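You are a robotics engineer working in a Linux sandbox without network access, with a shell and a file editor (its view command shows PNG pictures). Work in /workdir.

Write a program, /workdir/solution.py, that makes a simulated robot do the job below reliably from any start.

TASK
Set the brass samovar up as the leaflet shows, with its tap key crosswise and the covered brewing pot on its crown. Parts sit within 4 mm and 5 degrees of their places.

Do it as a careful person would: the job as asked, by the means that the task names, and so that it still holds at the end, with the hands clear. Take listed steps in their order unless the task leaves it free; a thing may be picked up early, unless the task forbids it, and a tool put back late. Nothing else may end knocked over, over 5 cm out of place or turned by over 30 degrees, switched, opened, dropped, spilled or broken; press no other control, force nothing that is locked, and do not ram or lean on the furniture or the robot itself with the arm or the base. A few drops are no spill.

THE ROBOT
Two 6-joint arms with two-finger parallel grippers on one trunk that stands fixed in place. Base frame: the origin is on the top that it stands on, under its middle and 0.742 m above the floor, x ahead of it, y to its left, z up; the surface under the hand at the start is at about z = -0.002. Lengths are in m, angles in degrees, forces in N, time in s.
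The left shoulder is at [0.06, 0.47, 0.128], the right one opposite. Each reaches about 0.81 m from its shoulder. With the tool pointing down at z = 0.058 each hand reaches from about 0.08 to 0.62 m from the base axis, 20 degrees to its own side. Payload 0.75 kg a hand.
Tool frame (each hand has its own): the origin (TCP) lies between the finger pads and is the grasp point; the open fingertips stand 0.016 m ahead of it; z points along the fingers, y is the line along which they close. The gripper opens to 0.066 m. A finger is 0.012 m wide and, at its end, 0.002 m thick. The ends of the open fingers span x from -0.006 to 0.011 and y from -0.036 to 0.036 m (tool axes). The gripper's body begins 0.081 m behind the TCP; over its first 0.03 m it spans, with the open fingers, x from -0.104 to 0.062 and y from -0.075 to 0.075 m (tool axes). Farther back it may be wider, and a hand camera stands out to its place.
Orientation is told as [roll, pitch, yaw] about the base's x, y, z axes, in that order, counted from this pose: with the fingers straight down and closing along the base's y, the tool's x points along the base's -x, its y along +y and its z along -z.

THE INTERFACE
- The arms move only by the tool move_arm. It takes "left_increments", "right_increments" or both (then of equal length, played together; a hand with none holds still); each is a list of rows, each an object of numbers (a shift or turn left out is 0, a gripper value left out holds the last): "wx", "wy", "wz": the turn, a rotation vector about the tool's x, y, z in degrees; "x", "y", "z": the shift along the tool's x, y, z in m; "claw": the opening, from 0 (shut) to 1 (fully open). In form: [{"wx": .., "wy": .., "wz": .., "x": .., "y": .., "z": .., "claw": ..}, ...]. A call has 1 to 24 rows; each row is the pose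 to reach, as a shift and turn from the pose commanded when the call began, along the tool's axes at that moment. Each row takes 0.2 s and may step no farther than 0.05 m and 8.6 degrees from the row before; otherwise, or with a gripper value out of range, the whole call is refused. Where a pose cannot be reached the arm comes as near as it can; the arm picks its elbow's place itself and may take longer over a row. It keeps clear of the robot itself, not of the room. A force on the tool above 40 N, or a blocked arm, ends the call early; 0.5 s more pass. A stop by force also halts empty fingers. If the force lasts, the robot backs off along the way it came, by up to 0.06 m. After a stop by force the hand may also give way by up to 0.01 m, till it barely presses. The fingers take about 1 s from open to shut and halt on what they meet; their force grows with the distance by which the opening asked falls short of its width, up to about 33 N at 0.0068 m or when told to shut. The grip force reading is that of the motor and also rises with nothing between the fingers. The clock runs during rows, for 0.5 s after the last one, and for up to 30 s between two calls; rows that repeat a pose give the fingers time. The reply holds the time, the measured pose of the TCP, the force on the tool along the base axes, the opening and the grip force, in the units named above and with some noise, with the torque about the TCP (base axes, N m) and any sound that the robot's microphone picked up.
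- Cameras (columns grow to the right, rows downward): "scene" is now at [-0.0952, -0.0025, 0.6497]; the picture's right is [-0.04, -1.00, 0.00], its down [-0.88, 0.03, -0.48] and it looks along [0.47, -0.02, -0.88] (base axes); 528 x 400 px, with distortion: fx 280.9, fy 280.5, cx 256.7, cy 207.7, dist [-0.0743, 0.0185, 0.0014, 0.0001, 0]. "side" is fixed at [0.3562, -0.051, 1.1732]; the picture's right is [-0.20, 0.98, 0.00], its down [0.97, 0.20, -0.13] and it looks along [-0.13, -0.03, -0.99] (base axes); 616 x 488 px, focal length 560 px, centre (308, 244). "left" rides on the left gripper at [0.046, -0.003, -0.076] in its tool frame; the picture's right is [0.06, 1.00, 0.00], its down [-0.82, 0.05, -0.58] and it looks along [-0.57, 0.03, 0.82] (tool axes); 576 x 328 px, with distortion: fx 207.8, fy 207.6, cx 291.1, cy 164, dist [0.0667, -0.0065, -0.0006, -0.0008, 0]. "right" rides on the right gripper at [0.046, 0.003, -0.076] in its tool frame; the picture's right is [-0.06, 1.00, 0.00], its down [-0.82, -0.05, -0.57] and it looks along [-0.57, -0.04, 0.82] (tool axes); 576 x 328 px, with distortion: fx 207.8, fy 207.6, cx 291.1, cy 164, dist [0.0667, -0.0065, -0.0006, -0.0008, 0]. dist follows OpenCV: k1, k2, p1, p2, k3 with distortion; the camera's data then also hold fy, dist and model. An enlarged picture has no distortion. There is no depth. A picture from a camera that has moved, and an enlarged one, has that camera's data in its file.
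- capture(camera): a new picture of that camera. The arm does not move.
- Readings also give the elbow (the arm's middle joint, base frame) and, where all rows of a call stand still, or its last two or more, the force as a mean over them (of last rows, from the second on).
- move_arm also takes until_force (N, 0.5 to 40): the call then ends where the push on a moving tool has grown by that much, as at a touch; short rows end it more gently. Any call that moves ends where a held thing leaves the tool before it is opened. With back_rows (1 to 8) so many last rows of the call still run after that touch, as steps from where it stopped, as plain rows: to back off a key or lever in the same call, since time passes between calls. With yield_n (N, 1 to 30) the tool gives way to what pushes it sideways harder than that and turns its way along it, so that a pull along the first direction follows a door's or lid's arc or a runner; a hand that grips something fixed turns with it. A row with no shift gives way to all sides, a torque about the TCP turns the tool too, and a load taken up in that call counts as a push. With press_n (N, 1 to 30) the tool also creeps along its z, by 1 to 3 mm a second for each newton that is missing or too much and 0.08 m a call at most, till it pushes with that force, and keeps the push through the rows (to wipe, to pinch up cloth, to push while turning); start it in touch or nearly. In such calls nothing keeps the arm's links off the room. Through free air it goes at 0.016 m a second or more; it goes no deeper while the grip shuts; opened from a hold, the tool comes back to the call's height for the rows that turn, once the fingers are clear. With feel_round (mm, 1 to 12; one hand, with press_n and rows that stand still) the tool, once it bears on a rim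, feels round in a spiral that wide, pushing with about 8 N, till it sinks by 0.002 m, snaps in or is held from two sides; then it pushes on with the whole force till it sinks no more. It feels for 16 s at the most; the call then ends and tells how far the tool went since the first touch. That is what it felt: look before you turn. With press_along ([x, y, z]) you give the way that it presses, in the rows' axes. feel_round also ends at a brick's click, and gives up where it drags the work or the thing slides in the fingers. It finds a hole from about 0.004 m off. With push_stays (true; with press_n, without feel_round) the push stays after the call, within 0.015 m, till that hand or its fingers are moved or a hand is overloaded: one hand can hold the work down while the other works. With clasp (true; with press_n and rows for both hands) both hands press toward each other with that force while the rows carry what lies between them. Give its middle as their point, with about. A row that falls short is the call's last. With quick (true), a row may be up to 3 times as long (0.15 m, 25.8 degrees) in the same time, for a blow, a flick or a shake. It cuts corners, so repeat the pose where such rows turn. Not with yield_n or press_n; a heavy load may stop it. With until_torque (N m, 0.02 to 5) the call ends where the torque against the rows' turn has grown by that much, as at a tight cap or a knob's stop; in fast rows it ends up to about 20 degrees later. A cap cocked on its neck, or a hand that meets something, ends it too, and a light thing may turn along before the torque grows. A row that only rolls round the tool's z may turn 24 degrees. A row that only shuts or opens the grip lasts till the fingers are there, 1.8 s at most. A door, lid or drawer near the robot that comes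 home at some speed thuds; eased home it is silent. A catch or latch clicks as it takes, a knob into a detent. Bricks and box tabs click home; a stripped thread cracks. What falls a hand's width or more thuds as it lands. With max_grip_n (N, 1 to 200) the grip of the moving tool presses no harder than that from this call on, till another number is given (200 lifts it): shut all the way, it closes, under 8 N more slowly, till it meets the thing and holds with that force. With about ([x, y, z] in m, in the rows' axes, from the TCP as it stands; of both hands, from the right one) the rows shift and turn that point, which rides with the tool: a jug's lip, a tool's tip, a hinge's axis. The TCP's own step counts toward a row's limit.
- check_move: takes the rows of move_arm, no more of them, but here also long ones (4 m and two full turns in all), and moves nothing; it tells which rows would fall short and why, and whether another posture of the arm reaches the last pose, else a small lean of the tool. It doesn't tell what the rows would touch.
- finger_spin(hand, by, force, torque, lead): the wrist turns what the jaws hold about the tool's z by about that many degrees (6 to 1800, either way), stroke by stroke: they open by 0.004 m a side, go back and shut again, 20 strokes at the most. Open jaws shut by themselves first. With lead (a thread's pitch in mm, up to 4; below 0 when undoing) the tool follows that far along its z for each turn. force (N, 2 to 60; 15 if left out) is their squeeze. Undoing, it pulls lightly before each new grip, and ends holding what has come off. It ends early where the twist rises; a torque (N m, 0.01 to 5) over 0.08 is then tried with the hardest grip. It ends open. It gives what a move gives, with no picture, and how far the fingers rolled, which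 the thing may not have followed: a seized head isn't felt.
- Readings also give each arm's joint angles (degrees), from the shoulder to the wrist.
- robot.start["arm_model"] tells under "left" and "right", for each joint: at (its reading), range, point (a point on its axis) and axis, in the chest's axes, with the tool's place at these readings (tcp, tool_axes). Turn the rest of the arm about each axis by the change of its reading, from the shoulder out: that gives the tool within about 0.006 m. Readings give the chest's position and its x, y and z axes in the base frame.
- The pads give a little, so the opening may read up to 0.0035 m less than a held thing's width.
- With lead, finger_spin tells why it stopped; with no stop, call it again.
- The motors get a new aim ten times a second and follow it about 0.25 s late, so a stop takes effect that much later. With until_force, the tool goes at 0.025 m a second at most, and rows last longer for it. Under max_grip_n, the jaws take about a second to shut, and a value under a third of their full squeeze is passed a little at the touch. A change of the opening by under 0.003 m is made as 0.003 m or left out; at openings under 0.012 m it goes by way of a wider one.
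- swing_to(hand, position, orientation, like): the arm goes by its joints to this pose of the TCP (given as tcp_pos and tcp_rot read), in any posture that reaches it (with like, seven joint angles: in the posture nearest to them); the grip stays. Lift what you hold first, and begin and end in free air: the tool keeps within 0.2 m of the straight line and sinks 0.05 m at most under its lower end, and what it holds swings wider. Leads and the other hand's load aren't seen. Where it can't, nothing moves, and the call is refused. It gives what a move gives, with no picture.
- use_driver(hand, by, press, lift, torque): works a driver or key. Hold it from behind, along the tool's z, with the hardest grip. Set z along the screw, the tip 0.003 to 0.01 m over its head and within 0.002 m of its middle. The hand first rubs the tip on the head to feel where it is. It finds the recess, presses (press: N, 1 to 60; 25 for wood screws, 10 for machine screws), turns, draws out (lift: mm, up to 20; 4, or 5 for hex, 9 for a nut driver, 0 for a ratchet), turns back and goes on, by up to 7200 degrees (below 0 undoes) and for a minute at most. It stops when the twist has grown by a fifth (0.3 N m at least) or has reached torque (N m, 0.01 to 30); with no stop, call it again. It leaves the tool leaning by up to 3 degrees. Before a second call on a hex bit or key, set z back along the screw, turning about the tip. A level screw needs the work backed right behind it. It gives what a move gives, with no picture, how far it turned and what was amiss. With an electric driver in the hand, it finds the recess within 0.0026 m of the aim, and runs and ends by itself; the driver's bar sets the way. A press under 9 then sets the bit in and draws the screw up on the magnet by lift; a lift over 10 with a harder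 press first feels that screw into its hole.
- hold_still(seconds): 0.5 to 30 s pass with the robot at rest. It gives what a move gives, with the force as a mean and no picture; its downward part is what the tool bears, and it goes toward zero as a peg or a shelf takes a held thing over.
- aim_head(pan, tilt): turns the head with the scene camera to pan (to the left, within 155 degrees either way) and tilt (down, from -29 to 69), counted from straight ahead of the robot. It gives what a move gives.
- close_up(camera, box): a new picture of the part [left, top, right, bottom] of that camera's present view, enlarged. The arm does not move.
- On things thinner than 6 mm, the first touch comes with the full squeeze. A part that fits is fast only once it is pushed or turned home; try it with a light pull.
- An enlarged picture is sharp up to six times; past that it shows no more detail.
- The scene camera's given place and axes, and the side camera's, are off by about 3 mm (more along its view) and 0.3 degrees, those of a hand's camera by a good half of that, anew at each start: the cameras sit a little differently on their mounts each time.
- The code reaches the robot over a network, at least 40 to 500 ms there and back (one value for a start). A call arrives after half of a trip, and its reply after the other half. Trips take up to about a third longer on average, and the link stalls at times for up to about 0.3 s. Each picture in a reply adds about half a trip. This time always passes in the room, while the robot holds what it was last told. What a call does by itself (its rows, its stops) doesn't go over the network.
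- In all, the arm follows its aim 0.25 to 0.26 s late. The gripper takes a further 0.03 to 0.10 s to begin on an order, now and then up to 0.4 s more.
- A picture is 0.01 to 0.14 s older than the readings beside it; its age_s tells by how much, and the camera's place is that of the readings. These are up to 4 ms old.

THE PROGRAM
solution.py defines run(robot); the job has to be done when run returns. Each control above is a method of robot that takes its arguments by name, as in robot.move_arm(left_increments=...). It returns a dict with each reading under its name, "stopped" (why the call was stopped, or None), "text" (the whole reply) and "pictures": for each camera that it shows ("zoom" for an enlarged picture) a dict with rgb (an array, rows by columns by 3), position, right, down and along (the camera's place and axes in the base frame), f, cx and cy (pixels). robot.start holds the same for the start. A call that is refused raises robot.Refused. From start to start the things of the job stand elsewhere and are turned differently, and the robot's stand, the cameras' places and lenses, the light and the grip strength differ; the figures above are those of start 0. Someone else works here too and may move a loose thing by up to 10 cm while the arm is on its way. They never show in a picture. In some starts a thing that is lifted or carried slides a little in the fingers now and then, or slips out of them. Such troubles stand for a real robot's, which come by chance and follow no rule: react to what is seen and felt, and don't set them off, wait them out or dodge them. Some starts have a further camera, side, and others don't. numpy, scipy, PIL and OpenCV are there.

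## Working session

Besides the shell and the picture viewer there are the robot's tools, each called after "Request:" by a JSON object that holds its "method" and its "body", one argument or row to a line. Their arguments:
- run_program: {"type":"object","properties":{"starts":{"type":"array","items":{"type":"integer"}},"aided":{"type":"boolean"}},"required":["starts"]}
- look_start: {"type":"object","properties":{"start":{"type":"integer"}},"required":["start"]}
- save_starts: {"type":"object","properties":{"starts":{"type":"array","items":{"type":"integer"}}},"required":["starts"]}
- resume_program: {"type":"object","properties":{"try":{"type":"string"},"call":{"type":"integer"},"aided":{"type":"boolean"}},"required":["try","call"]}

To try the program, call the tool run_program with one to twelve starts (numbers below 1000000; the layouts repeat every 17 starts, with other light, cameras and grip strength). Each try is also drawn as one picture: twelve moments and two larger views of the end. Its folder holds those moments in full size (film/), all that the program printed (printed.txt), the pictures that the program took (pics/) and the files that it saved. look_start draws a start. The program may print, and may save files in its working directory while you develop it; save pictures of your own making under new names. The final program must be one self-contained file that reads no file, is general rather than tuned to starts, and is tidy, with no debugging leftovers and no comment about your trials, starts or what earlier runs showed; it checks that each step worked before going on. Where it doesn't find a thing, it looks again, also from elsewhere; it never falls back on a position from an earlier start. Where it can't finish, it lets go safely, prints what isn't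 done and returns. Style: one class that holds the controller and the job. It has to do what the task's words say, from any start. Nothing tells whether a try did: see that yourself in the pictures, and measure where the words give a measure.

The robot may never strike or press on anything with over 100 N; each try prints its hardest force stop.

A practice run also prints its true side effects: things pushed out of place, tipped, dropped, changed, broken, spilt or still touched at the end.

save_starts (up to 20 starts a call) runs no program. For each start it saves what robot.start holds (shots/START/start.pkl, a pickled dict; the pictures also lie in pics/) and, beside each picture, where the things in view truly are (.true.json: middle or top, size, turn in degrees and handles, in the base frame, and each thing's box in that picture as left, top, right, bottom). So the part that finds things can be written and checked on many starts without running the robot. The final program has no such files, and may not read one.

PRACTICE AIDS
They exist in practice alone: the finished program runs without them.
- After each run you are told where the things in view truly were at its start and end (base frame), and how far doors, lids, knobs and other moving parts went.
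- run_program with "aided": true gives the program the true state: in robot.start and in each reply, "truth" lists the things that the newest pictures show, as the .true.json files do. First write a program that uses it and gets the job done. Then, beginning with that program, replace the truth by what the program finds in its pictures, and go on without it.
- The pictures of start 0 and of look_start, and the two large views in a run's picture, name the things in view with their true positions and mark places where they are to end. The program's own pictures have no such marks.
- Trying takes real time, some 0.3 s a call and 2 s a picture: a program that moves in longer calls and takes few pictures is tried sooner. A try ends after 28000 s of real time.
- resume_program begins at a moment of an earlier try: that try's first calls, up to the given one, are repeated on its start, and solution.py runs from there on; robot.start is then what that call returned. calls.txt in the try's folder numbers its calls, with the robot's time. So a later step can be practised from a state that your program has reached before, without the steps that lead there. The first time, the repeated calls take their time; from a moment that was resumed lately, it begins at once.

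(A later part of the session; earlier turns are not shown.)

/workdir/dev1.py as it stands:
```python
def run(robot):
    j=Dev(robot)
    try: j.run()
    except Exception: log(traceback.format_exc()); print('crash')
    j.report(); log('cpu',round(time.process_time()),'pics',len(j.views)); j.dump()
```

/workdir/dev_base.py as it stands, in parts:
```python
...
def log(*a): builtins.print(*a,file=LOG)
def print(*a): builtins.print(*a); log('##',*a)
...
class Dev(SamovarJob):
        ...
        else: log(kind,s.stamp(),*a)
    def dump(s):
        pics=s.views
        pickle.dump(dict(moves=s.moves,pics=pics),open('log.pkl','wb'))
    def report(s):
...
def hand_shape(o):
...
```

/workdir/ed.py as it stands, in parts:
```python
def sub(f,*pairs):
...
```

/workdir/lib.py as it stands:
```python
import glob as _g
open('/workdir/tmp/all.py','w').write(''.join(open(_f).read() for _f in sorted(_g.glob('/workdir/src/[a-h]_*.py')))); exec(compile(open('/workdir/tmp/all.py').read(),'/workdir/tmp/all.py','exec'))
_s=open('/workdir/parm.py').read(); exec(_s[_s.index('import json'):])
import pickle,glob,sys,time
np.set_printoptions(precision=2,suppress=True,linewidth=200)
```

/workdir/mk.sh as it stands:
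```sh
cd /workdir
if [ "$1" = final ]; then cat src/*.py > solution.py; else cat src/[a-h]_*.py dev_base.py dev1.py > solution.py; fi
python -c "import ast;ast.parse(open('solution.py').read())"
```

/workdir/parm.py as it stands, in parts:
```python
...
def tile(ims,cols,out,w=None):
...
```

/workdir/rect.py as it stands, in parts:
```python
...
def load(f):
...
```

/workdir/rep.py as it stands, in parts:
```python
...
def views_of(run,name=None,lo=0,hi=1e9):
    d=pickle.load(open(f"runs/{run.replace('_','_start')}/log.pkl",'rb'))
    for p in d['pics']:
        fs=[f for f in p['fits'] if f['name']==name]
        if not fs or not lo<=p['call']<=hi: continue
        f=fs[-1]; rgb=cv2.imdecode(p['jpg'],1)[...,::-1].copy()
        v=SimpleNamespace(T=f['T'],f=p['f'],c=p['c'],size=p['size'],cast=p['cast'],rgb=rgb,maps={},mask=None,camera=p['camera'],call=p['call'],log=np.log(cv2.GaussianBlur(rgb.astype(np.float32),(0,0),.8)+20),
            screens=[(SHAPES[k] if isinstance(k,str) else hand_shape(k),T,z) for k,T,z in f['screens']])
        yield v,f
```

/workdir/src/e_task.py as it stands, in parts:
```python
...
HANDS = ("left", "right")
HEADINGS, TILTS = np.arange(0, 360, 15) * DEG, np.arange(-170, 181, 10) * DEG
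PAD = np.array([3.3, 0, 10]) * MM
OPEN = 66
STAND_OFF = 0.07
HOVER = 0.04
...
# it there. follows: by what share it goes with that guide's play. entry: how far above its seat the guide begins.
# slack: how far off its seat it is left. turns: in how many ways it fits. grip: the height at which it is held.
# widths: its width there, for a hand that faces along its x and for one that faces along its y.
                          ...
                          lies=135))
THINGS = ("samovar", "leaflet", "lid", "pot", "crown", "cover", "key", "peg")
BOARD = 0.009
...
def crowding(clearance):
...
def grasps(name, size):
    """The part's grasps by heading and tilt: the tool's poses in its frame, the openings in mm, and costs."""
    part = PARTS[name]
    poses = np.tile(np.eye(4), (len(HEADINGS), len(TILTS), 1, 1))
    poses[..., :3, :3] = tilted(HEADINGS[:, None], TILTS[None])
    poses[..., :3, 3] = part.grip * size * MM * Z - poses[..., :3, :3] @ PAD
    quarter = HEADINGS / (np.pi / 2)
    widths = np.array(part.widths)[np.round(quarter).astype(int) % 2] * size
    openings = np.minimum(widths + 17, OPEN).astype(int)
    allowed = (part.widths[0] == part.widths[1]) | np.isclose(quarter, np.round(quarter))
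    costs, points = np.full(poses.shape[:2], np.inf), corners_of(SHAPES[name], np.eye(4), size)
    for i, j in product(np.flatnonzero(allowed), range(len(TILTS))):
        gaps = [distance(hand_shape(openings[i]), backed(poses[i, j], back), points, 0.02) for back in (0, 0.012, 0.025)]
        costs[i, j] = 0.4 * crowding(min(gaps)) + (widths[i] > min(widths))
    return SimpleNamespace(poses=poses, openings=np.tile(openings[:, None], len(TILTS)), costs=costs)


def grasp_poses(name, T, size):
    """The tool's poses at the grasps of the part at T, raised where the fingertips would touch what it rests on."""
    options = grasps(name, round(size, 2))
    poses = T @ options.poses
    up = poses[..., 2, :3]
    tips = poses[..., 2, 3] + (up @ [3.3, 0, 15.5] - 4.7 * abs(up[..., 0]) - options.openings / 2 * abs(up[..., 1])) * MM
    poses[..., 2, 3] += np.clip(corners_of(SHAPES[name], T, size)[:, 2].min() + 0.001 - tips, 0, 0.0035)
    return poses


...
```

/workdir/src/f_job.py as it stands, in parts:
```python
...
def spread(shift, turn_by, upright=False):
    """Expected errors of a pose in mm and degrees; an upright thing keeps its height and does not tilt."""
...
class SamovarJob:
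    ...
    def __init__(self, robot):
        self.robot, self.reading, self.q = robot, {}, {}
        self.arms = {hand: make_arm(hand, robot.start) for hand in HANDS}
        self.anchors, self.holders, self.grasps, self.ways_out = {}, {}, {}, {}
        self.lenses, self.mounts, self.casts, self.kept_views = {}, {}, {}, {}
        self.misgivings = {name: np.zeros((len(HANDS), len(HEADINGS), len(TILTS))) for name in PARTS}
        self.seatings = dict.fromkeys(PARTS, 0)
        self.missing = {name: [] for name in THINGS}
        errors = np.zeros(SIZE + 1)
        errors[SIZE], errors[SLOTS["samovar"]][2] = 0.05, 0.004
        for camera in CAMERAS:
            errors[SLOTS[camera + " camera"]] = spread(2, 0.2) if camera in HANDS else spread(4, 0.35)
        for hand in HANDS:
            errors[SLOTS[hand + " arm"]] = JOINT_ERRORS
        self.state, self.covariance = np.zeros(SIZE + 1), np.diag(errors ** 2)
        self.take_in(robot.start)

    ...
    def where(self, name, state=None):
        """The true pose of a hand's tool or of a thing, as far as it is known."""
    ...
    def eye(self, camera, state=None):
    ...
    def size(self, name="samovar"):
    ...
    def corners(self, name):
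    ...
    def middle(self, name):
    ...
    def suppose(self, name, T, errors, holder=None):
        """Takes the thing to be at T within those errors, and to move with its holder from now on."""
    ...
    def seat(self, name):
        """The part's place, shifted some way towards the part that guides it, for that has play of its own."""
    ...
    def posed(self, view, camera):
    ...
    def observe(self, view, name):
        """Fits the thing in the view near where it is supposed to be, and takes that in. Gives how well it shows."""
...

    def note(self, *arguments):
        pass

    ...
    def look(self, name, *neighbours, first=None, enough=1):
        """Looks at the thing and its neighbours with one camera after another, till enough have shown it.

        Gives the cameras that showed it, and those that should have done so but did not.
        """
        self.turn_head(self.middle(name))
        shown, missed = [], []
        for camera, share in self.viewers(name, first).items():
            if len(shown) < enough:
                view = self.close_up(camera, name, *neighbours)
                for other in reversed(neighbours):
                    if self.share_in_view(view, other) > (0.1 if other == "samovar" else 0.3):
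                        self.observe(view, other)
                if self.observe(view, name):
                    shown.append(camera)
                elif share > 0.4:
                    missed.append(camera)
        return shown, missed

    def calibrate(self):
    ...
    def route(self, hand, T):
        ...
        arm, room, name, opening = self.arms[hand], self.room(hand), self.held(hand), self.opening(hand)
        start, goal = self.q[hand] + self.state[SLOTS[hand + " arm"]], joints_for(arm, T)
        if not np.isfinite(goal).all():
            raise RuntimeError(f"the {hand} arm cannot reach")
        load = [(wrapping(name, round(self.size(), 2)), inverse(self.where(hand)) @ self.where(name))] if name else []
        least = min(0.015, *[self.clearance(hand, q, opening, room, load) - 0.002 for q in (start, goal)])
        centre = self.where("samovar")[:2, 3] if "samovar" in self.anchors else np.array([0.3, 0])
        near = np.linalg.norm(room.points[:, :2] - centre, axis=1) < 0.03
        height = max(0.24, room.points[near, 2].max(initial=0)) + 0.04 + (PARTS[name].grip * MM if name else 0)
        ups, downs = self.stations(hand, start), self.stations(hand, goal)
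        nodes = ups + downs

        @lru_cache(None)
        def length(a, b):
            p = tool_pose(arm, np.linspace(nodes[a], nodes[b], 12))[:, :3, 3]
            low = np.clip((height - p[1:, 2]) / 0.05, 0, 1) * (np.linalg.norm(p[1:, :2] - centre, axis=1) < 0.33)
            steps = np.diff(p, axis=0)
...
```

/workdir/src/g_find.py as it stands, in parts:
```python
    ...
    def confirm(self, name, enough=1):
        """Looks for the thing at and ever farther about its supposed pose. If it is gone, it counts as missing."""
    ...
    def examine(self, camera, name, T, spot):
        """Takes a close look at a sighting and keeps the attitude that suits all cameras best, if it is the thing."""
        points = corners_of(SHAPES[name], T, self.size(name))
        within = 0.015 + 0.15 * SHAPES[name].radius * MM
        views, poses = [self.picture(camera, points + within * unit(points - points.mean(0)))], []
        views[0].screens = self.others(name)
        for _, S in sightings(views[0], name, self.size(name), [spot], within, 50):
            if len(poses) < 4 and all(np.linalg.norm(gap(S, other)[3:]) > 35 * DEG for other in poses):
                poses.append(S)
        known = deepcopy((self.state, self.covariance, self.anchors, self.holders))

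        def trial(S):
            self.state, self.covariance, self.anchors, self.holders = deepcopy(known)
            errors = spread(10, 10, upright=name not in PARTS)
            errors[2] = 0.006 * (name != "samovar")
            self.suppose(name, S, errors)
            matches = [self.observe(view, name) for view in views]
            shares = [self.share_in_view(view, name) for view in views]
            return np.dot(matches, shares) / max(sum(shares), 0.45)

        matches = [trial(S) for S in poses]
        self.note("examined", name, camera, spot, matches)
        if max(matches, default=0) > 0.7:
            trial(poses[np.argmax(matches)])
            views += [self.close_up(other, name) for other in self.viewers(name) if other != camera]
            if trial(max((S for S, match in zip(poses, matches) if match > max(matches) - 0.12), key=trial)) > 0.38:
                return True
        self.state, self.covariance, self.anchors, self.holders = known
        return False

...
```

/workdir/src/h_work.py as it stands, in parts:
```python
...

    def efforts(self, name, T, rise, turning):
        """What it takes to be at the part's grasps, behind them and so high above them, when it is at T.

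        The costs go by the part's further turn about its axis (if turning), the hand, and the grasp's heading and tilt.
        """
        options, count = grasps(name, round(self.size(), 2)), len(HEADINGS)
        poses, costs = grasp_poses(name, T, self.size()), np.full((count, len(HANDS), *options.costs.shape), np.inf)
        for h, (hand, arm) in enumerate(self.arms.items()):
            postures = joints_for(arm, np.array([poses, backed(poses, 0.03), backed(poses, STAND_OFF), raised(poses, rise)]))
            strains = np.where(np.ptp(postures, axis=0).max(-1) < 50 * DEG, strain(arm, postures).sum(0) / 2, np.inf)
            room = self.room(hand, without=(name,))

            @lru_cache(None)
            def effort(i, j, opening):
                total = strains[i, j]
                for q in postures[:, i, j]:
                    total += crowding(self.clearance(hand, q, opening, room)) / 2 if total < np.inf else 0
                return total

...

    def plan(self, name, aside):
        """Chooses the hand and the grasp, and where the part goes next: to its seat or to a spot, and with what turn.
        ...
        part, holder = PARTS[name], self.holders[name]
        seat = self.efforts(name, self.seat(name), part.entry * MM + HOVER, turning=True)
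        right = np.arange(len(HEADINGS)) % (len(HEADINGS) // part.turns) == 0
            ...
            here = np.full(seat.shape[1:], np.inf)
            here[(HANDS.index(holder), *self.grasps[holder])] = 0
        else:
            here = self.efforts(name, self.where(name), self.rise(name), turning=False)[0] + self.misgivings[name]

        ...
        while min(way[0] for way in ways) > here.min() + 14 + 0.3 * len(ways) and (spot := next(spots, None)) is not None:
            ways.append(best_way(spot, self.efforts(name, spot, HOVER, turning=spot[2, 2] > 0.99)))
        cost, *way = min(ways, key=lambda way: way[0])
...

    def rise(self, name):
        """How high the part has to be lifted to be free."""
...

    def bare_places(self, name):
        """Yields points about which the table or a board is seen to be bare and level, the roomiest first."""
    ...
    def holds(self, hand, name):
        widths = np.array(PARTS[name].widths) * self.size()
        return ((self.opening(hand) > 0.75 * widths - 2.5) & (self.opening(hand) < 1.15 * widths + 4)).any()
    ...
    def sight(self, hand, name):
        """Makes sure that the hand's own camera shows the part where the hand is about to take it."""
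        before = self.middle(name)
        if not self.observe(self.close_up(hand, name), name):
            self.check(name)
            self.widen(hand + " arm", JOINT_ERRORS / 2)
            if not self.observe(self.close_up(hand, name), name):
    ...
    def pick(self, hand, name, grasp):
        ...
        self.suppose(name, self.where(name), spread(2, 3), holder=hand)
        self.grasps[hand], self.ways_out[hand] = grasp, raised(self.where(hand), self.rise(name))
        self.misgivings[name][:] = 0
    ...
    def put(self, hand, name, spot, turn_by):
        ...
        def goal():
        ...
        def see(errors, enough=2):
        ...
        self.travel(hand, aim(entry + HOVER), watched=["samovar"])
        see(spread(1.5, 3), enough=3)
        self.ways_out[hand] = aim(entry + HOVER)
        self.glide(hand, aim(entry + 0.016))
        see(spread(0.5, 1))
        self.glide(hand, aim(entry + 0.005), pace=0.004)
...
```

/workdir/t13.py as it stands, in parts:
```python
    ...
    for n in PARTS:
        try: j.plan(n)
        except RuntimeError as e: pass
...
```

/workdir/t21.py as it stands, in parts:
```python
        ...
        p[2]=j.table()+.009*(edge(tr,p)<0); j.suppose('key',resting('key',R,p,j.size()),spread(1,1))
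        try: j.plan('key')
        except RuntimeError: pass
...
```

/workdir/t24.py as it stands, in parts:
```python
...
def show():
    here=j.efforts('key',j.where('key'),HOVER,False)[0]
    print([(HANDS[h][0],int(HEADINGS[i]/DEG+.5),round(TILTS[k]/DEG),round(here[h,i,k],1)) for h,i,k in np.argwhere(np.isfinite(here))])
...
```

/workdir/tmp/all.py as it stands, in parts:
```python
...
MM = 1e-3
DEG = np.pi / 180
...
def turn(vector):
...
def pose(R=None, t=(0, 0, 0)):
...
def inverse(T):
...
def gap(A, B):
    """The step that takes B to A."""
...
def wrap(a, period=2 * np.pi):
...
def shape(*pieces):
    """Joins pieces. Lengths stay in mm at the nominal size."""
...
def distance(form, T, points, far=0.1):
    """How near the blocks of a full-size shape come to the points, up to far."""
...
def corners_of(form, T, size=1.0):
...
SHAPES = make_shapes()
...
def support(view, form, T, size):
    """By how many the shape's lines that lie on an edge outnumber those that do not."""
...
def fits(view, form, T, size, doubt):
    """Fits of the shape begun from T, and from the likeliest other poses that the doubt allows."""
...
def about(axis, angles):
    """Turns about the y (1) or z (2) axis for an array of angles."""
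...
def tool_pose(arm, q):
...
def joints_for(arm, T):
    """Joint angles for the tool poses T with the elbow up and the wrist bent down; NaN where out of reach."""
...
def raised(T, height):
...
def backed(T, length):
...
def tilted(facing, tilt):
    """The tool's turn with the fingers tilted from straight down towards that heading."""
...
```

```bash
cd /workdir && cat > e1.py <<'E'
from ed import sub
sub('src/e_task.py',
("# slack: how far off","THINGS = "),
'''# slack: how far off its seat it is left. turns: in how many ways it fits. lies: its tilt when it has fallen over.
# grips: the height at which it is held and its width there; the key has one for its plate's faces, one for its
# plate's edges and, from any other side, one for its stem.
PARTS = dict(
    key=SimpleNamespace(seat=(0, -108, 68), on="samovar", entry=22, slack=3, turns=2, lies=101,
                        grips=[(43, 5), (43, 30), (13, 11)]),
    lid=SimpleNamespace(seat=(0, 0, 173), on="samovar", entry=36, slack=3, turns=2, lies=0, grips=[(29, 53)]),
    crown=SimpleNamespace(seat=(0, 0, 208), on="samovar", entry=18, slack=3, turns=24, lies=84, grips=[(15, 52)]),
    pot=SimpleNamespace(seat=(0, 0, 243), on="crown", follows=0.4, entry=7, slack=1.8, turns=1, lies=0, grips=[(62.5, 49)]),
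    cover=SimpleNamespace(seat=(0, 0, 302), on="pot", follows=0.9, entry=7, slack=3, turns=24, lies=135, grips=[(23, 15)]))
''',
('''    part = PARTS[name]
    poses = np.tile''','def grasp_poses'),
'''    grips = np.array(PARTS[name].grips) * size
    heights, widths = grips[np.tile([0, 2, 2, 2, 2, 2, 1, 2, 2, 2, 2, 2], 2) % len(grips)].T
    poses = np.tile(np.eye(4), (len(HEADINGS), len(TILTS), 1, 1))
    poses[..., :3, :3] = tilted(HEADINGS[:, None], TILTS[None])
    poses[..., :3, 3] = heights[:, None, None] * MM * Z - poses[..., :3, :3] @ PAD
    openings = np.minimum(widths + 17, OPEN).astype(int)
    costs, points = np.full(poses.shape[:2], np.inf), corners_of(SHAPES[name], np.eye(4), size)
    for i, j in np.ndindex(costs.shape):
        gaps = [distance(hand_shape(openings[i]), backed(poses[i, j], back), points, 0.02) for back in (0, 0.012, 0.025)]
        costs[i, j] = 0.4 * crowding(min(gaps)) + (widths[i] > min(widths)) + 2 * (heights[i] < max(heights))
    return SimpleNamespace(poses=poses, openings=np.tile(openings[:, None], len(TILTS)), costs=costs)


''')
sub('src/f_job.py',
'self.anchors, self.holders, self.grasps, self.ways_out = {}, {}, {}, {}','self.anchors, self.holders, self.ways_out = {}, {}, {}',
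'(PARTS[name].grip * MM if name else 0)','(PARTS[name].grips[0][0] * MM if name else 0)',
'''    def note(self''','''    def check_turn(self, name, views):
        """Corrects the turn of the lid or the pot by its knobs, spout and handle, for its round lines fit at any turn."""
        if name in ("lid", "pot") and views:
            T, period = self.where(name), 2 * np.pi / PARTS[name].turns
            turns = wrap(np.arange(0, period, 3 * DEG), period)
            scores = np.array([sum(support(self.posed(view, view.camera) if a == 0 else view, SHAPES[name],
                                           T @ pose(about(2, a)), self.size()) for view in views) for a in turns])
            if scores.max() > scores[abs(turns) < 4 * DEG].max() + 15:
                self.note("TURNED", name, turns[scores.argmax()] / DEG, scores.max() - scores[abs(turns) < 4 * DEG].max())
                self.suppose(name, T @ pose(about(2, turns[scores.argmax()])), spread(2, 3), self.holders[name])
                for view in views:
                    self.observe(view, name)

    def note(self''',
'''                if self.observe(view, name):
                    shown.append(camera)
                elif share > 0.4:
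                    missed.append(camera)
''','''                if self.observe(view, name):
                    shown.append(view)
                elif share > 0.4:
                    missed.append(view)
        self.check_turn(name, shown)
''',
'Gives the cameras that showed it','Gives the views that showed it',
'''            scores = np.array([sum(support(self.posed(view, view.camera) if a == 0 else view, SHAPES[name],
                                           T @ pose(about(2, a)), self.size()) for view in views) for a in turns])
''','''            scores = sum(np.array([support(view, SHAPES[name], T @ pose(about(2, a)), self.size()) for a in turns])
                         for view in [self.posed(view, view.camera) for view in views])
''')
sub('src/g_find.py',
'''        before = self.middle(name)
        self.confirm(name)
        if name in self.missing or np.linalg.norm(self.middle(name) - before) > 0.012:
''','''        before = self.corners(name)
        self.confirm(name)
        if name in self.missing or np.linalg.norm(self.corners(name) - before, axis=1).max() > 0.015:
''',
'''key=trial)) > 0.38:
''','''key=trial)) > 0.38:
                self.check_turn(name, views)
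''')
sub('src/h_work.py',
('    def efforts','        The costs go by'),
'''    def lifted(self, name, T, poses):
        """Where the tool goes from those poses to free the part that is at T: up, or back and up if it lies."""
        if T[2, 2] < 0.7:
            return raised(backed(poses, 0.04), 0.012)
        return raised(poses, HOVER + PARTS[name].entry * MM * (np.linalg.norm(gap(T, self.seat(name))[:3]) < 0.04))

    def efforts(self, name, T, turning):
        """What it takes to be at the part's grasps, behind them and above them, when it is at T.

''',
'raised(poses, rise)]))','self.lifted(name, T, poses)]))',
'''            postures = joints_for(arm, np.array([poses, backed(poses, 0.03), backed(poses, STAND_OFF), self.lifted(name, T, poses)]))
''','''            postures = joints_for(arm, poses)
''',
'''        for h, (hand, arm) in enumerate(self.arms.items()):
''','''        poses = np.array([poses, backed(poses, 0.03), backed(poses, STAND_OFF), self.lifted(name, T, poses)])
        for h, (hand, arm) in enumerate(self.arms.items()):
''',
'self.seat(name), part.entry * MM + HOVER, turning','self.seat(name), turning',
'self.where(name), self.rise(name), turning','self.where(name), turning',
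'spot, HOVER, turning','spot, turning',
'*self.grasps[holder])] = 0','*self.present_grasp(name))] = 0',
('    def rise(','    def bare_places'),
'''    def present_grasp(self, name):
        """The grasp that is most like the way in which the part now lies in the fingers."""
        options, T = grasps(name, round(self.size(), 2)), inverse(self.where(name)) @ self.where(self.holders[name])
        unlike = (((options.poses - T) * [1, 1, 1, 30]) ** 2).sum((2, 3))
        return np.unravel_index(np.where(np.isfinite(options.costs), unlike, np.inf).argmin(), unlike.shape)

''',
'np.array(PARTS[name].widths) * self.size()','np.array(PARTS[name].grips)[:, 1] * self.size()',
'self.grasps[hand], self.ways_out[hand] = grasp, raised(self.where(hand), self.rise(name))','self.ways_out[hand] = self.lifted(name, self.where(name), self.where(hand))',
'''        see(spread(1.5, 3), enough=3)
''','''        see(spread(1.5, 3), enough=3)
        if np.linalg.norm(gap(goal(), self.where(name))[3:]) > 15 * DEG:
            raise RuntimeError(f"the {name} has turned in the fingers")
''')
sub('dev_base.py','    def dump(s):','''    def plan(s,name,aside):
        s.states=getattr(s,'states',[])+[dict(call=s.calls-1,name=name,aside=aside,**deepcopy({k:getattr(s,k) for k in('q','arms','anchors','holders','ways_out','mounts','casts','misgivings','seatings','missing','state')}),widths={h:s.reading[h+'_grip_width'] for h in HANDS})]
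        return super().plan(name,aside)
    def dump(s):''','pics=pics),open','pics=pics,states=getattr(s,"states",[])),open')
E
python e1.py && sed -i 's/,HOVER,False)/,False)/' t22.py t24.py && sed -i "s/j.plan('key')/j.plan('key',False)/" t21.py && sed -i "s/j.plan(n)/j.plan(n,False)/" t13.py && sed -i 's/^why()//' t24.py && export OMP_NUM_THREADS=1 && python t24.py && time python t22.py
```

```text
-0.004082080164620389 -0.0018571604664110522
[('l', 45, -90, np.float64(6.1)), ('l', 60, -110, np.float64(6.9)), ('l', 60, -100, np.float64(5.6)), ('l', 60, -90, np.float64(6.2)), ('l', 60, -80, np.float64(9.0)), ('l', 75, -130, np.float64(6.5)), ('l', 75, -120, np.float64(5.7)), ('l', 75, -110, np.float64(6.2)), ('l', 75, -100, np.float64(7.1)), ('l', 75, -90, np.float64(8.1)), ('l', 75, -80, np.float64(10.6)), ('l', 90, -130, np.float64(4.8)), ('l', 120, -130, np.float64(6.8)), ('l', 120, -120, np.float64(8.9)), ('l', 135, -120, np.float64(9.3)), ('l', 225, 90, np.float64(6.1)), ('l', 225, 100, np.float64(6.6)), ('l', 240, 80, np.float64(6.1)), ('l', 240, 90, np.float64(5.4)), ('l', 240, 100, np.float64(5.6)), ('l', 240, 110, np.float64(6.2)), ('l', 255, 80, np.float64(10.7)), ('l', 255, 90, np.float64(6.5)), ('l', 255, 100, np.float64(6.0)), ('l', 255, 110, np.float64(5.9)), ('l', 255, 120, np.float64(5.9)), ('l', 255, 130, np.float64(5.9)), ('l', 255, 140, np.float64(7.3)), ('l', 270, 130, np.float64(5.8))]
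0.000717919835379611
[('l', 45, -90, np.float64(8.3)), ('l', 60, -110, np.float64(6.9)), ('l', 60, -100, np.float64(6.6)), ('l', 60, -90, np.float64(7.2)), ('l', 60, -80, np.float64(10.0)), ('l', 75, -130, np.float64(6.5)), ('l', 75, -120, np.float64(6.2)), ('l', 75, -110, np.float64(6.6)), ('l', 75, -100, np.float64(7.6)), ('l', 75, -90, np.float64(8.7)), ('l', 75, -80, np.float64(11.1)), ('l', 90, -130, np.float64(5.2)), ('l', 120, -130, np.float64(7.6)), ('l', 120, -120, np.float64(9.2)), ('l', 225, 100, np.float64(7.2)), ('l', 240, 80, np.float64(6.8)), ('l', 240, 90, np.float64(6.2)), ('l', 240, 100, np.float64(6.5)), ('l', 240, 110, np.float64(6.8)), ('l', 255, 80, np.float64(8.6)), ('l', 255, 90, np.float64(6.7)), ('l', 255, 100, np.float64(6.4)), ('l', 255, 110, np.float64(6.5)), ('l', 255, 120, np.float64(6.7)), ('l', 255, 130, np.float64(6.8)), ('l', 255, 140, np.float64(7.6)), ('l', 270, 130, np.float64(6.2))]
[0.24 0.43 0.35] [ 0.24 -0.43  0.35]
0 [0.2  0.27] 5 4 3 3 3 5 3 3 3 6
1 [0.17 0.13] 3 3 3 3 3 3 3 3 3 3 3 3
2 [0.27 0.22] 3 2 5 3 3 3 3
3 [0.16 0.26] 3 3 4 3 3 3 3 3 4 3 3 4
4 [0.2  0.23] 3 2 3 3 4
5 [0.22 0.09] 3 3 3 3 4 3 3 3 3 3 3 3
6 [0.36 0.14] 5 3 4 5 5 5 3 3 4 3 4 4
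7 [0.06 0.13] 3 3 3 3 3 3 3 3 3 3 3 3
8 [0.13 0.17] 3 3 3 3 3 3 3 3 3 3 3 3
9 [0.4  0.12] 3 3 3 3 3 3 3 3 3 3 3 3
10 [0.17 0.35] 3 6 6 6 6 3 3 3 3
11 [0.25 0.14] 3 3 3 3 3 3 3 3 3 3 3 3
12 [0.24 0.31] 4 6 9 7 6 6 6 4 7 5
13 [0.27 0.2 ] 3 3 6 4 3 3 6 3 3 3 3 3
14 [0.21 0.33] 4 5 4 3 4 3 4 3 3 3 4 3
15 [0.35 0.48] 2 2 3 2 3 2 3 3 2 3 3 3
16 [0.25 0.25] 3 3 3 3 3 3 3 3 3 3 3 3
0 185
real	2m16.511s
user	2m14.913s
sys	0m0.366s
```

```bash
cd /workdir && sh mk.sh
```

```text
(no output)
```

Request:
{"method": "run_program", "body": {
  "starts": [6,7,8,13],
  "aided": true
}}

```text
start 6: the program ran to its end; ended at 619 s after 392 calls; force stops 0; side effects: none; picture: runs/015_start6/film.png
truly, at the start (base frame, m): brass charcoal samovar middle [0.281, -0.009, 0.108], turned -78.0 degrees; brass tap key middle [0.359, 0.139, 0.004], turned 32.0 degrees; samovar ring lid middle [0.381, 0.293, 0.023], turned -71.0 degrees; samovar crown middle [0.145, -0.2, 0.022], turned 113.0 degrees; small brewing pot middle [0.296, -0.257, 0.038], turned -3.0 degrees; brewing pot cover middle [0.231, -0.382, 0.02], turned -63.0 degrees; samovar lid board middle [0.267, 0.248, 0.013], turned -77.0 degrees; teapot board middle [0.26, -0.288, 0.001], turned -77.0 degrees; samovar leaflet middle [0.553, -0.356, 0.129], turned -86.0 degrees
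truly, at the end (base frame, m): brass charcoal samovar middle [0.281, -0.009, 0.108], turned -78.0 degrees; brass tap key middle [0.198, -0.026, 0.092], turned 102.0 degrees; samovar ring lid middle [0.301, -0.005, 0.186], turned -79.0 degrees; samovar crown middle [0.302, -0.004, 0.223], turned 117.0 degrees; small brewing pot middle [0.302, -0.004, 0.27], turned -78.0 degrees; brewing pot cover middle [0.301, -0.003, 0.31], turned 146.0 degrees; teapot board middle [0.26, -0.288, 0.001], turned -77.0 degrees; samovar lid board middle [0.267, 0.248, 0.013], turned -77.0 degrees; samovar leaflet middle [0.553, -0.356, 0.129], turned -86.0 degrees
The samovar is set up.

start 7: the program ran to its end; ended at 640 s after 363 calls; force stops 0; side effects: none; picture: runs/015_start7/film.png
truly, at the start (base frame, m): brass charcoal samovar middle [0.254, 0.002, 0.101], turned -81.0 degrees; brass tap key middle [0.061, 0.134, 0.022], turned -135.0 degrees; samovar ring lid middle [0.376, 0.277, 0.019], turned 115.0 degrees; samovar crown middle [0.19, -0.211, 0.023], turned 21.0 degrees; small brewing pot middle [0.317, -0.261, 0.034], turned -114.0 degrees; brewing pot cover middle [-0.019, -0.137, 0.009], turned -164.0 degrees; samovar lid board middle [0.278, 0.272, 0.01], turned -120.0 degrees; teapot board middle [0.258, -0.294, -0.001], turned -87.0 degrees; samovar leaflet middle [0.493, -0.317, 0.127], turned -93.0 degrees
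truly, at the end (base frame, m): brass charcoal samovar middle [0.255, 0.002, 0.101], turned -81.0 degrees; brass tap key middle [0.174, -0.011, 0.086], turned -80.0 degrees; samovar ring lid middle [0.274, 0.005, 0.176], turned -81.0 degrees; samovar crown middle [0.275, 0.006, 0.211], turned 78.0 degrees; small brewing pot middle [0.274, 0.005, 0.256], turned -81.0 degrees; brewing pot cover middle [0.274, 0.006, 0.295], turned 160.0 degrees; teapot board middle [0.258, -0.294, -0.001], turned -87.0 degrees; samovar lid board middle [0.278, 0.272, 0.01], turned -120.0 degrees; samovar leaflet middle [0.493, -0.317, 0.127], turned -93.0 degrees
Setback: the cover is no longer where it was.
The samovar is set up.

start 8: the program ran to its end; ended at 648 s after 358 calls; force stops 0; side effects: none; picture: runs/015_start8/film.png
truly, at the start (base frame, m): brass charcoal samovar middle [0.305, -0.046, 0.107], turned -110.0 degrees; brass tap key middle [0.129, 0.173, 0.027], turned 173.0 degrees; samovar ring lid middle [0.362, 0.251, 0.026], turned -12.0 degrees; samovar crown middle [0.098, -0.13, 0.02], turned 65.0 degrees; small brewing pot middle [0.336, -0.437, 0.036], turned -92.0 degrees; brewing pot cover middle [0.383, -0.273, 0.023], turned 32.0 degrees; teapot board middle [0.286, -0.332, 0.004], turned -87.0 degrees; samovar lid board middle [0.317, 0.304, 0.016], turned -83.0 degrees; samovar leaflet middle [0.544, -0.344, 0.133], turned -95.0 degrees
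truly, at the end (base frame, m): brass charcoal samovar middle [0.305, -0.047, 0.107], turned -110.0 degrees; brass tap key middle [0.228, -0.019, 0.092], turned 69.0 degrees; samovar ring lid middle [0.325, -0.053, 0.182], turned -109.0 degrees; samovar crown middle [0.323, -0.054, 0.217], turned 128.0 degrees; small brewing pot middle [0.324, -0.055, 0.262], turned -110.0 degrees; brewing pot cover middle [0.325, -0.053, 0.301], turned 61.0 degrees; teapot board middle [0.286, -0.332, 0.004], turned -87.0 degrees; samovar lid board middle [0.317, 0.304, 0.016], turned -83.0 degrees; samovar leaflet middle [0.544, -0.344, 0.133], turned -95.0 degrees
The samovar is set up.

start 13: the program ran to its end; ended at 516 s after 349 calls; force stops 6, the hardest at 47 N; side effects: none; picture: runs/015_start13/film.png
truly, at the start (base frame, m): brass charcoal samovar middle [0.315, 0.036, 0.104], turned -85.0 degrees; brass tap key middle [0.266, 0.204, 0.025], turned -122.0 degrees; samovar ring lid middle [0.401, 0.381, 0.023], turned 50.0 degrees; samovar crown middle [0.082, -0.177, 0.017], turned -36.0 degrees; small brewing pot middle [0.434, -0.374, 0.033], turned 122.0 degrees; brewing pot cover middle [0.297, -0.121, 0.012], turned 158.0 degrees; teapot board middle [0.367, -0.275, 0.002], turned -81.0 degrees; samovar leaflet middle [0.624, -0.214, 0.13], turned -88.0 degrees; samovar lid board middle [0.329, 0.352, 0.013], turned -78.0 degrees
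truly, at the end (base frame, m): brass charcoal samovar middle [0.316, 0.035, 0.104], turned -84.0 degrees; brass tap key middle [0.151, 0.199, 0.005], turned -79.0 degrees; samovar ring lid middle [0.401, 0.381, 0.023], turned 50.0 degrees; samovar crown middle [0.082, -0.177, 0.017], turned -36.0 degrees; small brewing pot middle [0.434, -0.374, 0.033], turned 122.0 degrees; brewing pot cover middle [0.297, -0.121, 0.012], turned 158.0 degrees; samovar lid board middle [0.329, 0.352, 0.013], turned -78.0 degrees; teapot board middle [0.367, -0.275, 0.002], turned -81.0 degrees
Setback: the left arm was stopped (stopped in row 7 (left hand): the held thing left the tool; the commanded pose is now the measured one).
Setback: the left arm was stopped (stopped in row 5 (left hand): the force on the tool passed its limit at 40 N (the readings are from after the stop); the commanded pose is now the measured one).
Setback: the left arm was stopped (stopped in row 5 (left hand): the force on the tool passed its limit at 40 N (the readings are from after the stop); the commanded pose is now the measured one).
Setback: the left arm was stopped (stopped in row 5 (left hand): the force on the tool passed its limit at 40 N (the readings are from after the stop); the commanded pose is now the measured one).
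Setback: the left arm was stopped (stopped in row 1 (left hand): the force on the tool passed its limit at 47 N (the readings are from after the stop); the commanded pose is now the measured one).
Setback: the left arm was stopped (stopped in row 5 (left hand): the force on the tool passed its limit at 41 N (the readings are from after the stop); the commanded pose is now the measured one).
Setback: the left arm was stopped (stopped in row 5 (left hand): the force on the tool passed its limit at 42 N (the readings are from after the stop); the commanded pose is now the measured one).
Setback: the key does not go down to its seat.
Not in place: key, lid, crown, pot, cover.
```

```bash
cd /workdir && grep -v '     see\|   examined' runs/015_start13/log.txt | head -70 | cut -c1-200
```

```text
FOUND samovar [13 t=10] at [319.   30.2 108.2] yaw=-85 tilt=0 size=0.937 err=[ 4.  -5.8  4.2] yaw=-0 tilt=0/0
FOUND leaflet [17 t=10] at [ 627.  -219.4  131.1] yaw=-89 tilt=0 size=0.938 err=[ 3.  -5.4  1.1] yaw=-1 tilt=0/0
FOUND lid [26 t=10] at [405.5 376.5  25.2] yaw=50 tilt=0 size=0.939 err=[ 4.5 -4.5  2.2] yaw=0 tilt=0/0
FOUND pot [30 t=10] at [ 436.9 -380.5   35. ] yaw=122 tilt=13 size=0.940 err=[ 2.9 -6.5  2. ] yaw=-0 tilt=13/13
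FOUND crown [33 t=10] at [  84.2 -182.    18.4] yaw=0 tilt=0 size=0.940 err=[ 2.2 -5.   1.4] yaw=36 tilt=0/0
FOUND cover [36 t=10] at [ 298.6 -126.5   14.3] yaw=178 tilt=0 size=0.940 err=[ 1.6 -5.5  2.3] yaw=20 tilt=0/0
FOUND key [40 t=10] at [268.5 198.1  27.1] yaw=58 tilt=0 size=0.940 err=[ 2.5 -5.9  2.1] yaw=-0 tilt=0/0
FOUND peg [45 t=10] at [259.6 302.9   7.8] yaw=-0 tilt=0 size=0.940 
PLAN key [45 t=10] cost=5.1 left heading=90 tilt=-20 spot=None turn=180
  gripped key [58 t=123] width=27.3 force=33.1 off=[ 1.7  0.5 -0.8 -0.   0.2  0.3]
  SOUND [62 t=128] ['heard: thud']
## Setback: the left arm was stopped (stopped in row 7 (left hand): the held thing left the tool; the commanded pose is now the measured one).
FOUND key [77 t=139] at [340.2 182.6   6.1] yaw=109 tilt=101 size=0.940 err=[ 3.2 -5.4  1.1] yaw=0 tilt=101/101
PLAN key [78 t=139] cost=14.4 left heading=255 tilt=70 spot=None turn=180
## Setback: the left arm was stopped (stopped in row 5 (left hand): the force on the tool passed its limit at 40 N (the readings are from after the stop); the commanded pose is now the measured one).
PLAN key [108 t=185] cost=16.2 left heading=270 tilt=70 spot=None turn=165
## Setback: the left arm was stopped (stopped in row 5 (left hand): the force on the tool passed its limit at 40 N (the readings are from after the stop); the commanded pose is now the measured one).
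PLAN key [141 t=230] cost=16.4 left heading=255 tilt=70 spot=None turn=180
## Setback: the left arm was stopped (stopped in row 5 (left hand): the force on the tool passed its limit at 40 N (the readings are from after the stop); the commanded pose is now the measured one).
PLAN key [172 t=272] cost=16.9 left heading=90 tilt=-60 spot=None turn=150
## Setback: the left arm was stopped (stopped in row 1 (left hand): the force on the tool passed its limit at 47 N (the readings are from after the stop); the commanded pose is now the measured one).
    MISS key     scene  [206 t=325] m=0.73 n=241 chi=671 d=[-8.1  2.6  0.  -0.3 -0.8 -1.2 -0.7] err=[ 9.9 -7.5  1. ] yaw=1 tilt=101/101
    MISS key     side   [207 t=325] m=0.85 n=253 chi=685 d=[-7.1  3.5 -2.8 -0.4 -0.2 -1.4 -0.2] err=[ 9.9 -7.5  1. ] yaw=1 tilt=101/101
PLAN key [209 t=325] cost=17.4 left heading=240 tilt=80 spot=None turn=180
    MISS key     scene  [212 t=338] m=0.73 n=241 chi=673 d=[-8.1  2.6  0.  -0.5 -0.8 -1.2 -0.7] err=[10.2 -7.5  0.4] yaw=1 tilt=101/101
    MISS key     side   [213 t=338] m=0.84 n=253 chi=684 d=[-7.1  3.5 -2.8 -0.4 -0.2 -1.4 -0.2] err=[10.2 -7.5  0.4] yaw=1 tilt=101/101
## Setback: the left arm was stopped (stopped in row 5 (left hand): the force on the tool passed its limit at 41 N (the readings are from after the stop); the commanded pose is now the measured one).
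    MISS key     scene  [235 t=361] m=0.75 n=241 chi=683 d=[-8.1  2.6  0.1  0.  -0.5 -1.2 -0.7] err=[11.  -6.8  0.2] yaw=1 tilt=101/101
    MISS key     side   [236 t=361] m=0.83 n=253 chi=685 d=[-7.1  3.4 -2.6 -0.1  0.1 -1.3 -0.2] err=[11.  -6.8  0.2] yaw=1 tilt=101/101
PLAN key [238 t=361] cost=18.3 left heading=270 tilt=70 spot=None turn=165
    MISS key     scene  [241 t=372] m=0.73 n=241 chi=677 d=[-8.1  2.6  0.1 -0.2 -0.7 -1.1 -0.7] err=[11.1 -6.8  0.4] yaw=1 tilt=101/101
    MISS key     side   [242 t=372] m=0.84 n=253 chi=683 d=[-7.1  3.4 -2.6 -0.1  0.1 -1.3 -0.1] err=[11.1 -6.8  0.4] yaw=1 tilt=101/101
## Setback: the left arm was stopped (stopped in row 5 (left hand): the force on the tool passed its limit at 42 N (the readings are from after the stop); the commanded pose is now the measured one).
    MISS key     scene  [271 t=407] m=0.74 n=241 chi=676 d=[-8.1  2.6 -0.1 -0.  -0.4 -1.  -0.6] err=[10.8 -5.4  0.3] yaw=1 tilt=101/101
    MISS key     side   [272 t=407] m=0.84 n=253 chi=681 d=[-7.1  3.4 -2.6  0.   0.1 -1.2 -0.1] err=[10.8 -5.4  0.3] yaw=1 tilt=101/101
PLAN key [275 t=407] cost=18.5 left heading=255 tilt=70 spot=None turn=180
    MISS key     scene  [278 t=424] m=0.72 n=241 chi=671 d=[-8.1  2.6 -0.1 -0.6 -0.6 -0.9 -0.7] err=[10.6 -5.3  0.5] yaw=1 tilt=101/101
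    MISS key     side   [279 t=424] m=0.83 n=253 chi=684 d=[-7.1  3.4 -2.7  0.   0.1 -1.2 -0.1] err=[10.6 -5.3  0.5] yaw=1 tilt=101/101
  gripped key [295 t=445] width=14.7 force=33.2 off=[ 3.3 -3.4 -0.4  0.   1.  -0.6]
    MISS key     side   [298 t=447] m=0.33 n=96 chi=99 d=[-7.7  2.3 -0.4 -1.3 -2.4 -1.1 -1.1] err=[11.2 -4.5  0.7] yaw=1 tilt=100/100
  entry key [315 t=468] [-0.8  0.1 25.   0.4 -0.3 -0.4] size=0.941
     lower [316 t=469] asked,went,depth=[13.   9.2 25. ]
     lower [317 t=471] asked,went,depth=[26.   9.8 25. ]
  down key [317 t=471] [ 0.6 -2.8 15.6 -1.  -1.7 -0.3] size=0.941
  seen key [320 t=471] [ 0.6  0.2 16.2 -1.1 -1.6 -2.8] size=0.941
## Setback: the key does not go down to its seat.
PLAN key [324 t=476] cost=15.4 left heading=255 tilt=70 spot=[130.  180.   -1.2] turn=105
  entry key [335 t=494] [ 0.4 -0.3 13.1  0.2 -0.3 -0.2] size=0.940
     lower [336 t=496] asked,went,depth=[13.   4.5 13.1]
     lower [337 t=497] asked,went,depth=[16.1  4.2 13.1]
  down key [337 t=497] [ 0.3 -0.9  9.   0.5 -1.  -0.5] size=0.940
  seen key [339 t=497] [ 0.6 -0.9  9.   0.6 -0.9 -0.6] size=0.940
    MISS key     left   [343 t=502] m=0.11 n=225 chi=0 d=[-0.1  0.8 -0.   1.3  1.3 -1.7  0.1] err=[-20.8 -20.2  30. ] yaw=4 tilt=1/101
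    MISS key     scene  [344 t=502] m=0.06 n=175 chi=1 d=[ 0.4 -0.6  0.   2.5  2.1 -0.2  0.2] err=[-20.8 -20.2  30. ] yaw=4 tilt=1/101
    MISS key     side   [345 t=502] m=0.17 n=166 chi=59 d=[10.9  9.3  3.2  4.3 -0.  -0.2 -0.4] err=[-20.8 -20.2  30. ] yaw=4 tilt=1/101
  released key [345 t=502] [ 0.6 -0.9  9.   0.7 -0.9 -0.5] size=0.940
## Not in place: key, lid, crown, pot, cover.
final key 196.5mm 8.5deg [-166.7  -88.4  -54.9   -0.7    1.5 -171.6]
final lid 382.8mm 45.8deg [-335.   102.5 -154.3   -0.    -0.   134.2]
final crown 385.6mm 0.6deg [ 185.8 -275.8 -195.3   -0.6   -0.3   82.1]
final pot 473.9mm 154.7deg [ 414.2   53.6 -223.9  -17.1    3.2 -153.9]
final cover 327.5mm 0.2deg [ 153.2  -56.1 -283.9    0.2    0.   -98.3]
cpu 189 pics 187
```

```bash
cd /workdir && cat > mv.py <<'E'
from lib import *
run,lo,hi=sys.argv[1],int(sys.argv[2]),int(sys.argv[3])
d=pickle.load(open(f"runs/{run.replace('_','_start')}/log.pkl",'rb')); arms=d['states'][0]['arms']
np.set_printoptions(precision=1)
for m in d['moves']:
    if lo<=m['call']<=hi:
        a=arms[m['hand']]; T=tool_pose(a,m['q']); print(m['call'],m['hand'][0],m['n'],'p',T[:3,3]/MM,'dp',(T-tool_pose(a,m['q0']))[:3,3]/MM,'q',m['q']/DEG,'lag',(m['cmd']-m['q'])/DEG,'F',np.array(m['force']),'STOP' if m['stopped'] else '')
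E
python mv.py 015_13 78 103; grep -n 'see' runs/015_start13/log.txt | awk -F'[][]' '{split($2,a," "); if (a[1]>=78 && a[1]<=108) print}' | cut -c1-170; python show.py 3 015_13:80-90
```

```text
79 l 18 p [355.1 222.1 259.6] dp [ 119.7 -209.2  -88.4] q [-22.6   8.7  80.8 -36.  101.  -45. ] lag [-27.2 -12.4   5.3  10.9 -29.7 -57.2] F [-5.1  1.5 -3.2] 
82 l 7 p [355.8 223.4  71.1] dp [   0.7    1.3 -188.5] q [-22.1  18.9 104.3 -37.7  74.2 -24.9] lag [-27.  -17.3  14.1  -3.6 -35.  -52.2] F [1.  0.3 2.5] 
84 l 1 p [355.7 223.5  70.3] dp [-0.1  0.1 -0.8] q [-22.   19.  104.4 -37.8  74.1 -24.7] lag [-27.1 -17.4  13.9  -3.4 -34.9 -52.3] F [-0.2 -0.6  1.2] 
85 l 4 p [339.3 202.9  39.4] dp [-16.4 -20.6 -30.9] q [-26.   21.1 107.7 -39.6  67.3 -23.3] lag [-26.3 -12.5   8.3  -4.5 -33.  -51.3] F [ 1.2 -0.4  2.6] 
87 l 5 p [329.7 191.2  18.3] dp [ -9.6 -11.7 -21.1] q [-27.8  23.4 109.5 -42.4  63.6 -21.6] lag [-26.1 -10.1   5.5  -6.5 -33.  -48.9] F [2.7 3.9 8.4] 
88 l 5 p [329.8 191.   18.4] dp [ 0.1 -0.2  0.1] q [-27.8  23.4 109.4 -42.4  63.7 -21.4] lag [-25.8  -9.5   4.4  -5.7 -32.7 -49. ] F [-5.4  9.6 13.6] 
89 l 5 p [329.9 191.   18.3] dp [ 0.1  0.  -0.1] q [-27.8  23.7 109.  -42.3  64.3 -21.5] lag [-25.8  -9.    4.2  -6.2 -33.  -48.3] F [-6.7 11.7 16. ] 
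90 l 5 p [330.  190.9  18.3] dp [ 0.1 -0.1  0. ] q [-27.8  23.9 108.8 -42.2  64.5 -21.5] lag [-25.8  -8.4   3.7  -6.6 -32.9 -47.8] F [-7.  17.  21.2] 
91 l 5 p [330.1 190.8  18.3] dp [ 0.1 -0.1  0. ] q [-27.8  24.1 108.5 -42.1  64.9 -21.5] lag [-25.8  -7.9   3.4  -7.  -32.9 -47.3] F [-9.5 19.7 24.9] 
92 l 5 p [330.2 190.7  18.4] dp [ 0.1 -0.1  0.1] q [-27.8  24.2 108.4 -42.1  65.1 -21.5] lag [-25.9  -7.3   2.9  -7.3 -32.8 -46.8] F [-10.4  23.2  29. ] 
93 l 5 p [329.9 191.2  18.1] dp [-0.3  0.5 -0.3] q [-27.7  24.2 108.4 -41.9  65.1 -21.5] lag [-25.9  -6.6   2.3  -7.8 -32.6 -46.4] F [0.7 0.1 1.6] STOP
94 l 1 p [332.2 186.1  21.8] dp [ 2.3 -5.1  3.7] q [-27.8  24.2 107.9 -43.1  65.2 -21.4] lag [-25.8  -6.6   2.8  -6.6 -32.7 -46.4] F [ 2.9 -3.7  3.8] 
95 l 9 p [351.1 228.9  68.9] dp [18.9 42.8 47.1] q [-22.1  18.2 105.4 -36.4  74.  -25.1] lag [-28.3 -12.8   8.9  -2.3 -33.7 -52.9] F [ 0.1 -0.4 -2.8] 
98 l 19 p [293.9 389.2 335.3] dp [-57.2 160.3 266.4] q [  2.8 -19.3  93.6 -29.1 108.5  35.8] lag [ -86.    -2.8   -5.    38.6  -19.6 -109.5] F [3.2 0.2 2.3] 
99 l 6 p [235.7 433.5 345.1] dp [-58.2  44.3   9.8] q [ 15.1 -32.8 100.2 -25.9 111.8  76.6] lag [-119.5   17.6  -21.    46.7   -7.2 -136.4] F [ 1.4 -0.4  2.8] 
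100 l 1 p [235.2 434.  345. ] dp [-0.5  0.5 -0.1] q [ 15.1 -32.9 100.2 -25.7 111.8  76.5] lag [-119.5   17.7  -21.    46.5   -7.3 -136.3] F [0.4 0.5 1.9] 
151:     see peg     scene  [78 t=139] m=1.00 n=90 chi=2 d=[ -0.6   1.6   1.3   7.2   2.3 -12.5   1.9] 
153:     see samovar scene  [80 t=157] m=0.89 n=679 chi=0 d=[ 0.4 -0.1 -0.  -0.1 -0.1 -0.  -0. ] err=[ 1.7 -5.5  1.6] yaw=-1 tilt=0/0
154:     see key     scene  [81 t=157] m=0.79 n=241 chi=1 d=[ 0.1  0.  -0.2  0.7 -0.7 -0.  -0.9] err=[ 3.2 -5.4  1.1] yaw=0 tilt=101/101
155:     see key     left   [83 t=159] m=0.77 n=212 chi=0 d=[ 0.2  0.7  0.1 -0.3  0.1 -0.2  0.2] err=[ 3.  -5.5  1.2] yaw=0 tilt=101/101
156:     see key     left   [86 t=162] m=0.84 n=221 chi=1 d=[ 0.3 -0.1  0.6 -0.   0.4 -0.2  0.3] err=[ 3.1 -5.5  1.2] yaw=0 tilt=101/101
158:     see samovar scene  [96 t=177] m=0.89 n=679 chi=0 d=[ 0.3 -0.1 -0.3 -0.  -0.1 -0.   0. ] err=[ 1.6 -5.5  1.5] yaw=-1 tilt=0/0
159:     see samovar side   [97 t=177] m=0.89 n=902 chi=0 d=[ 0. -0.  0. -0.  0.  0.  0.] err=[ 1.7 -5.5  1.5] yaw=-1 tilt=0/0
160:     see leaflet scene  [101 t=185] m=0.97 n=434 chi=0 d=[-0.1 -0.1  0.5  0.   0.   0.   0.2] 
161:     see lid     scene  [102 t=185] m=0.97 n=383 chi=0 d=[-0.1 -0.3  1.  -0.1 -0.2  0.3 -0. ] err=[ 3.  -4.9  1.4] yaw=0 tilt=0/0
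162:     see pot     scene  [103 t=185] m=0.93 n=466 chi=0 d=[ 0.2 -0.2 -0.6  0.  -0.1 -0.   0.2] err=[ 1.7 -6.8  1.6] yaw=-0 tilt=13/13
163:     see crown   scene  [104 t=185] m=0.91 n=368 chi=1 d=[-0.3 -0.4 -0.8 -0.5  0.1 -9.8 -0. ] err=[ 1.2 -4.9  2. ] yaw=35 tilt=0/0
164:     see cover   scene  [105 t=185] m=1.00 n=197 chi=0 d=[-0.1  0.   0.  -0.1  0.1  0.   0.5] err=[ 1.  -5.4  1.4] yaw=20 tilt=0/0
165:     see key     scene  [106 t=185] m=0.80 n=241 chi=1 d=[ 0.1 -0.  -0.1  1.3 -0.4 -0.1 -0.9] err=[ 3.1 -5.5  1.2] yaw=0 tilt=101/101
166:     see key     side   [107 t=185] m=0.85 n=252 chi=0 d=[-0.2 -0.1  0.5  0.  -0.2  0.2 -0.4] err=[ 3.1 -5.5  1.1] yaw=0 tilt=101/101
167:     see peg     scene  [108 t=185] m=1.00 n=94 chi=2 d=[-0.5  1.3  0.2  7.4  1.4  0.1  2.1] 
```

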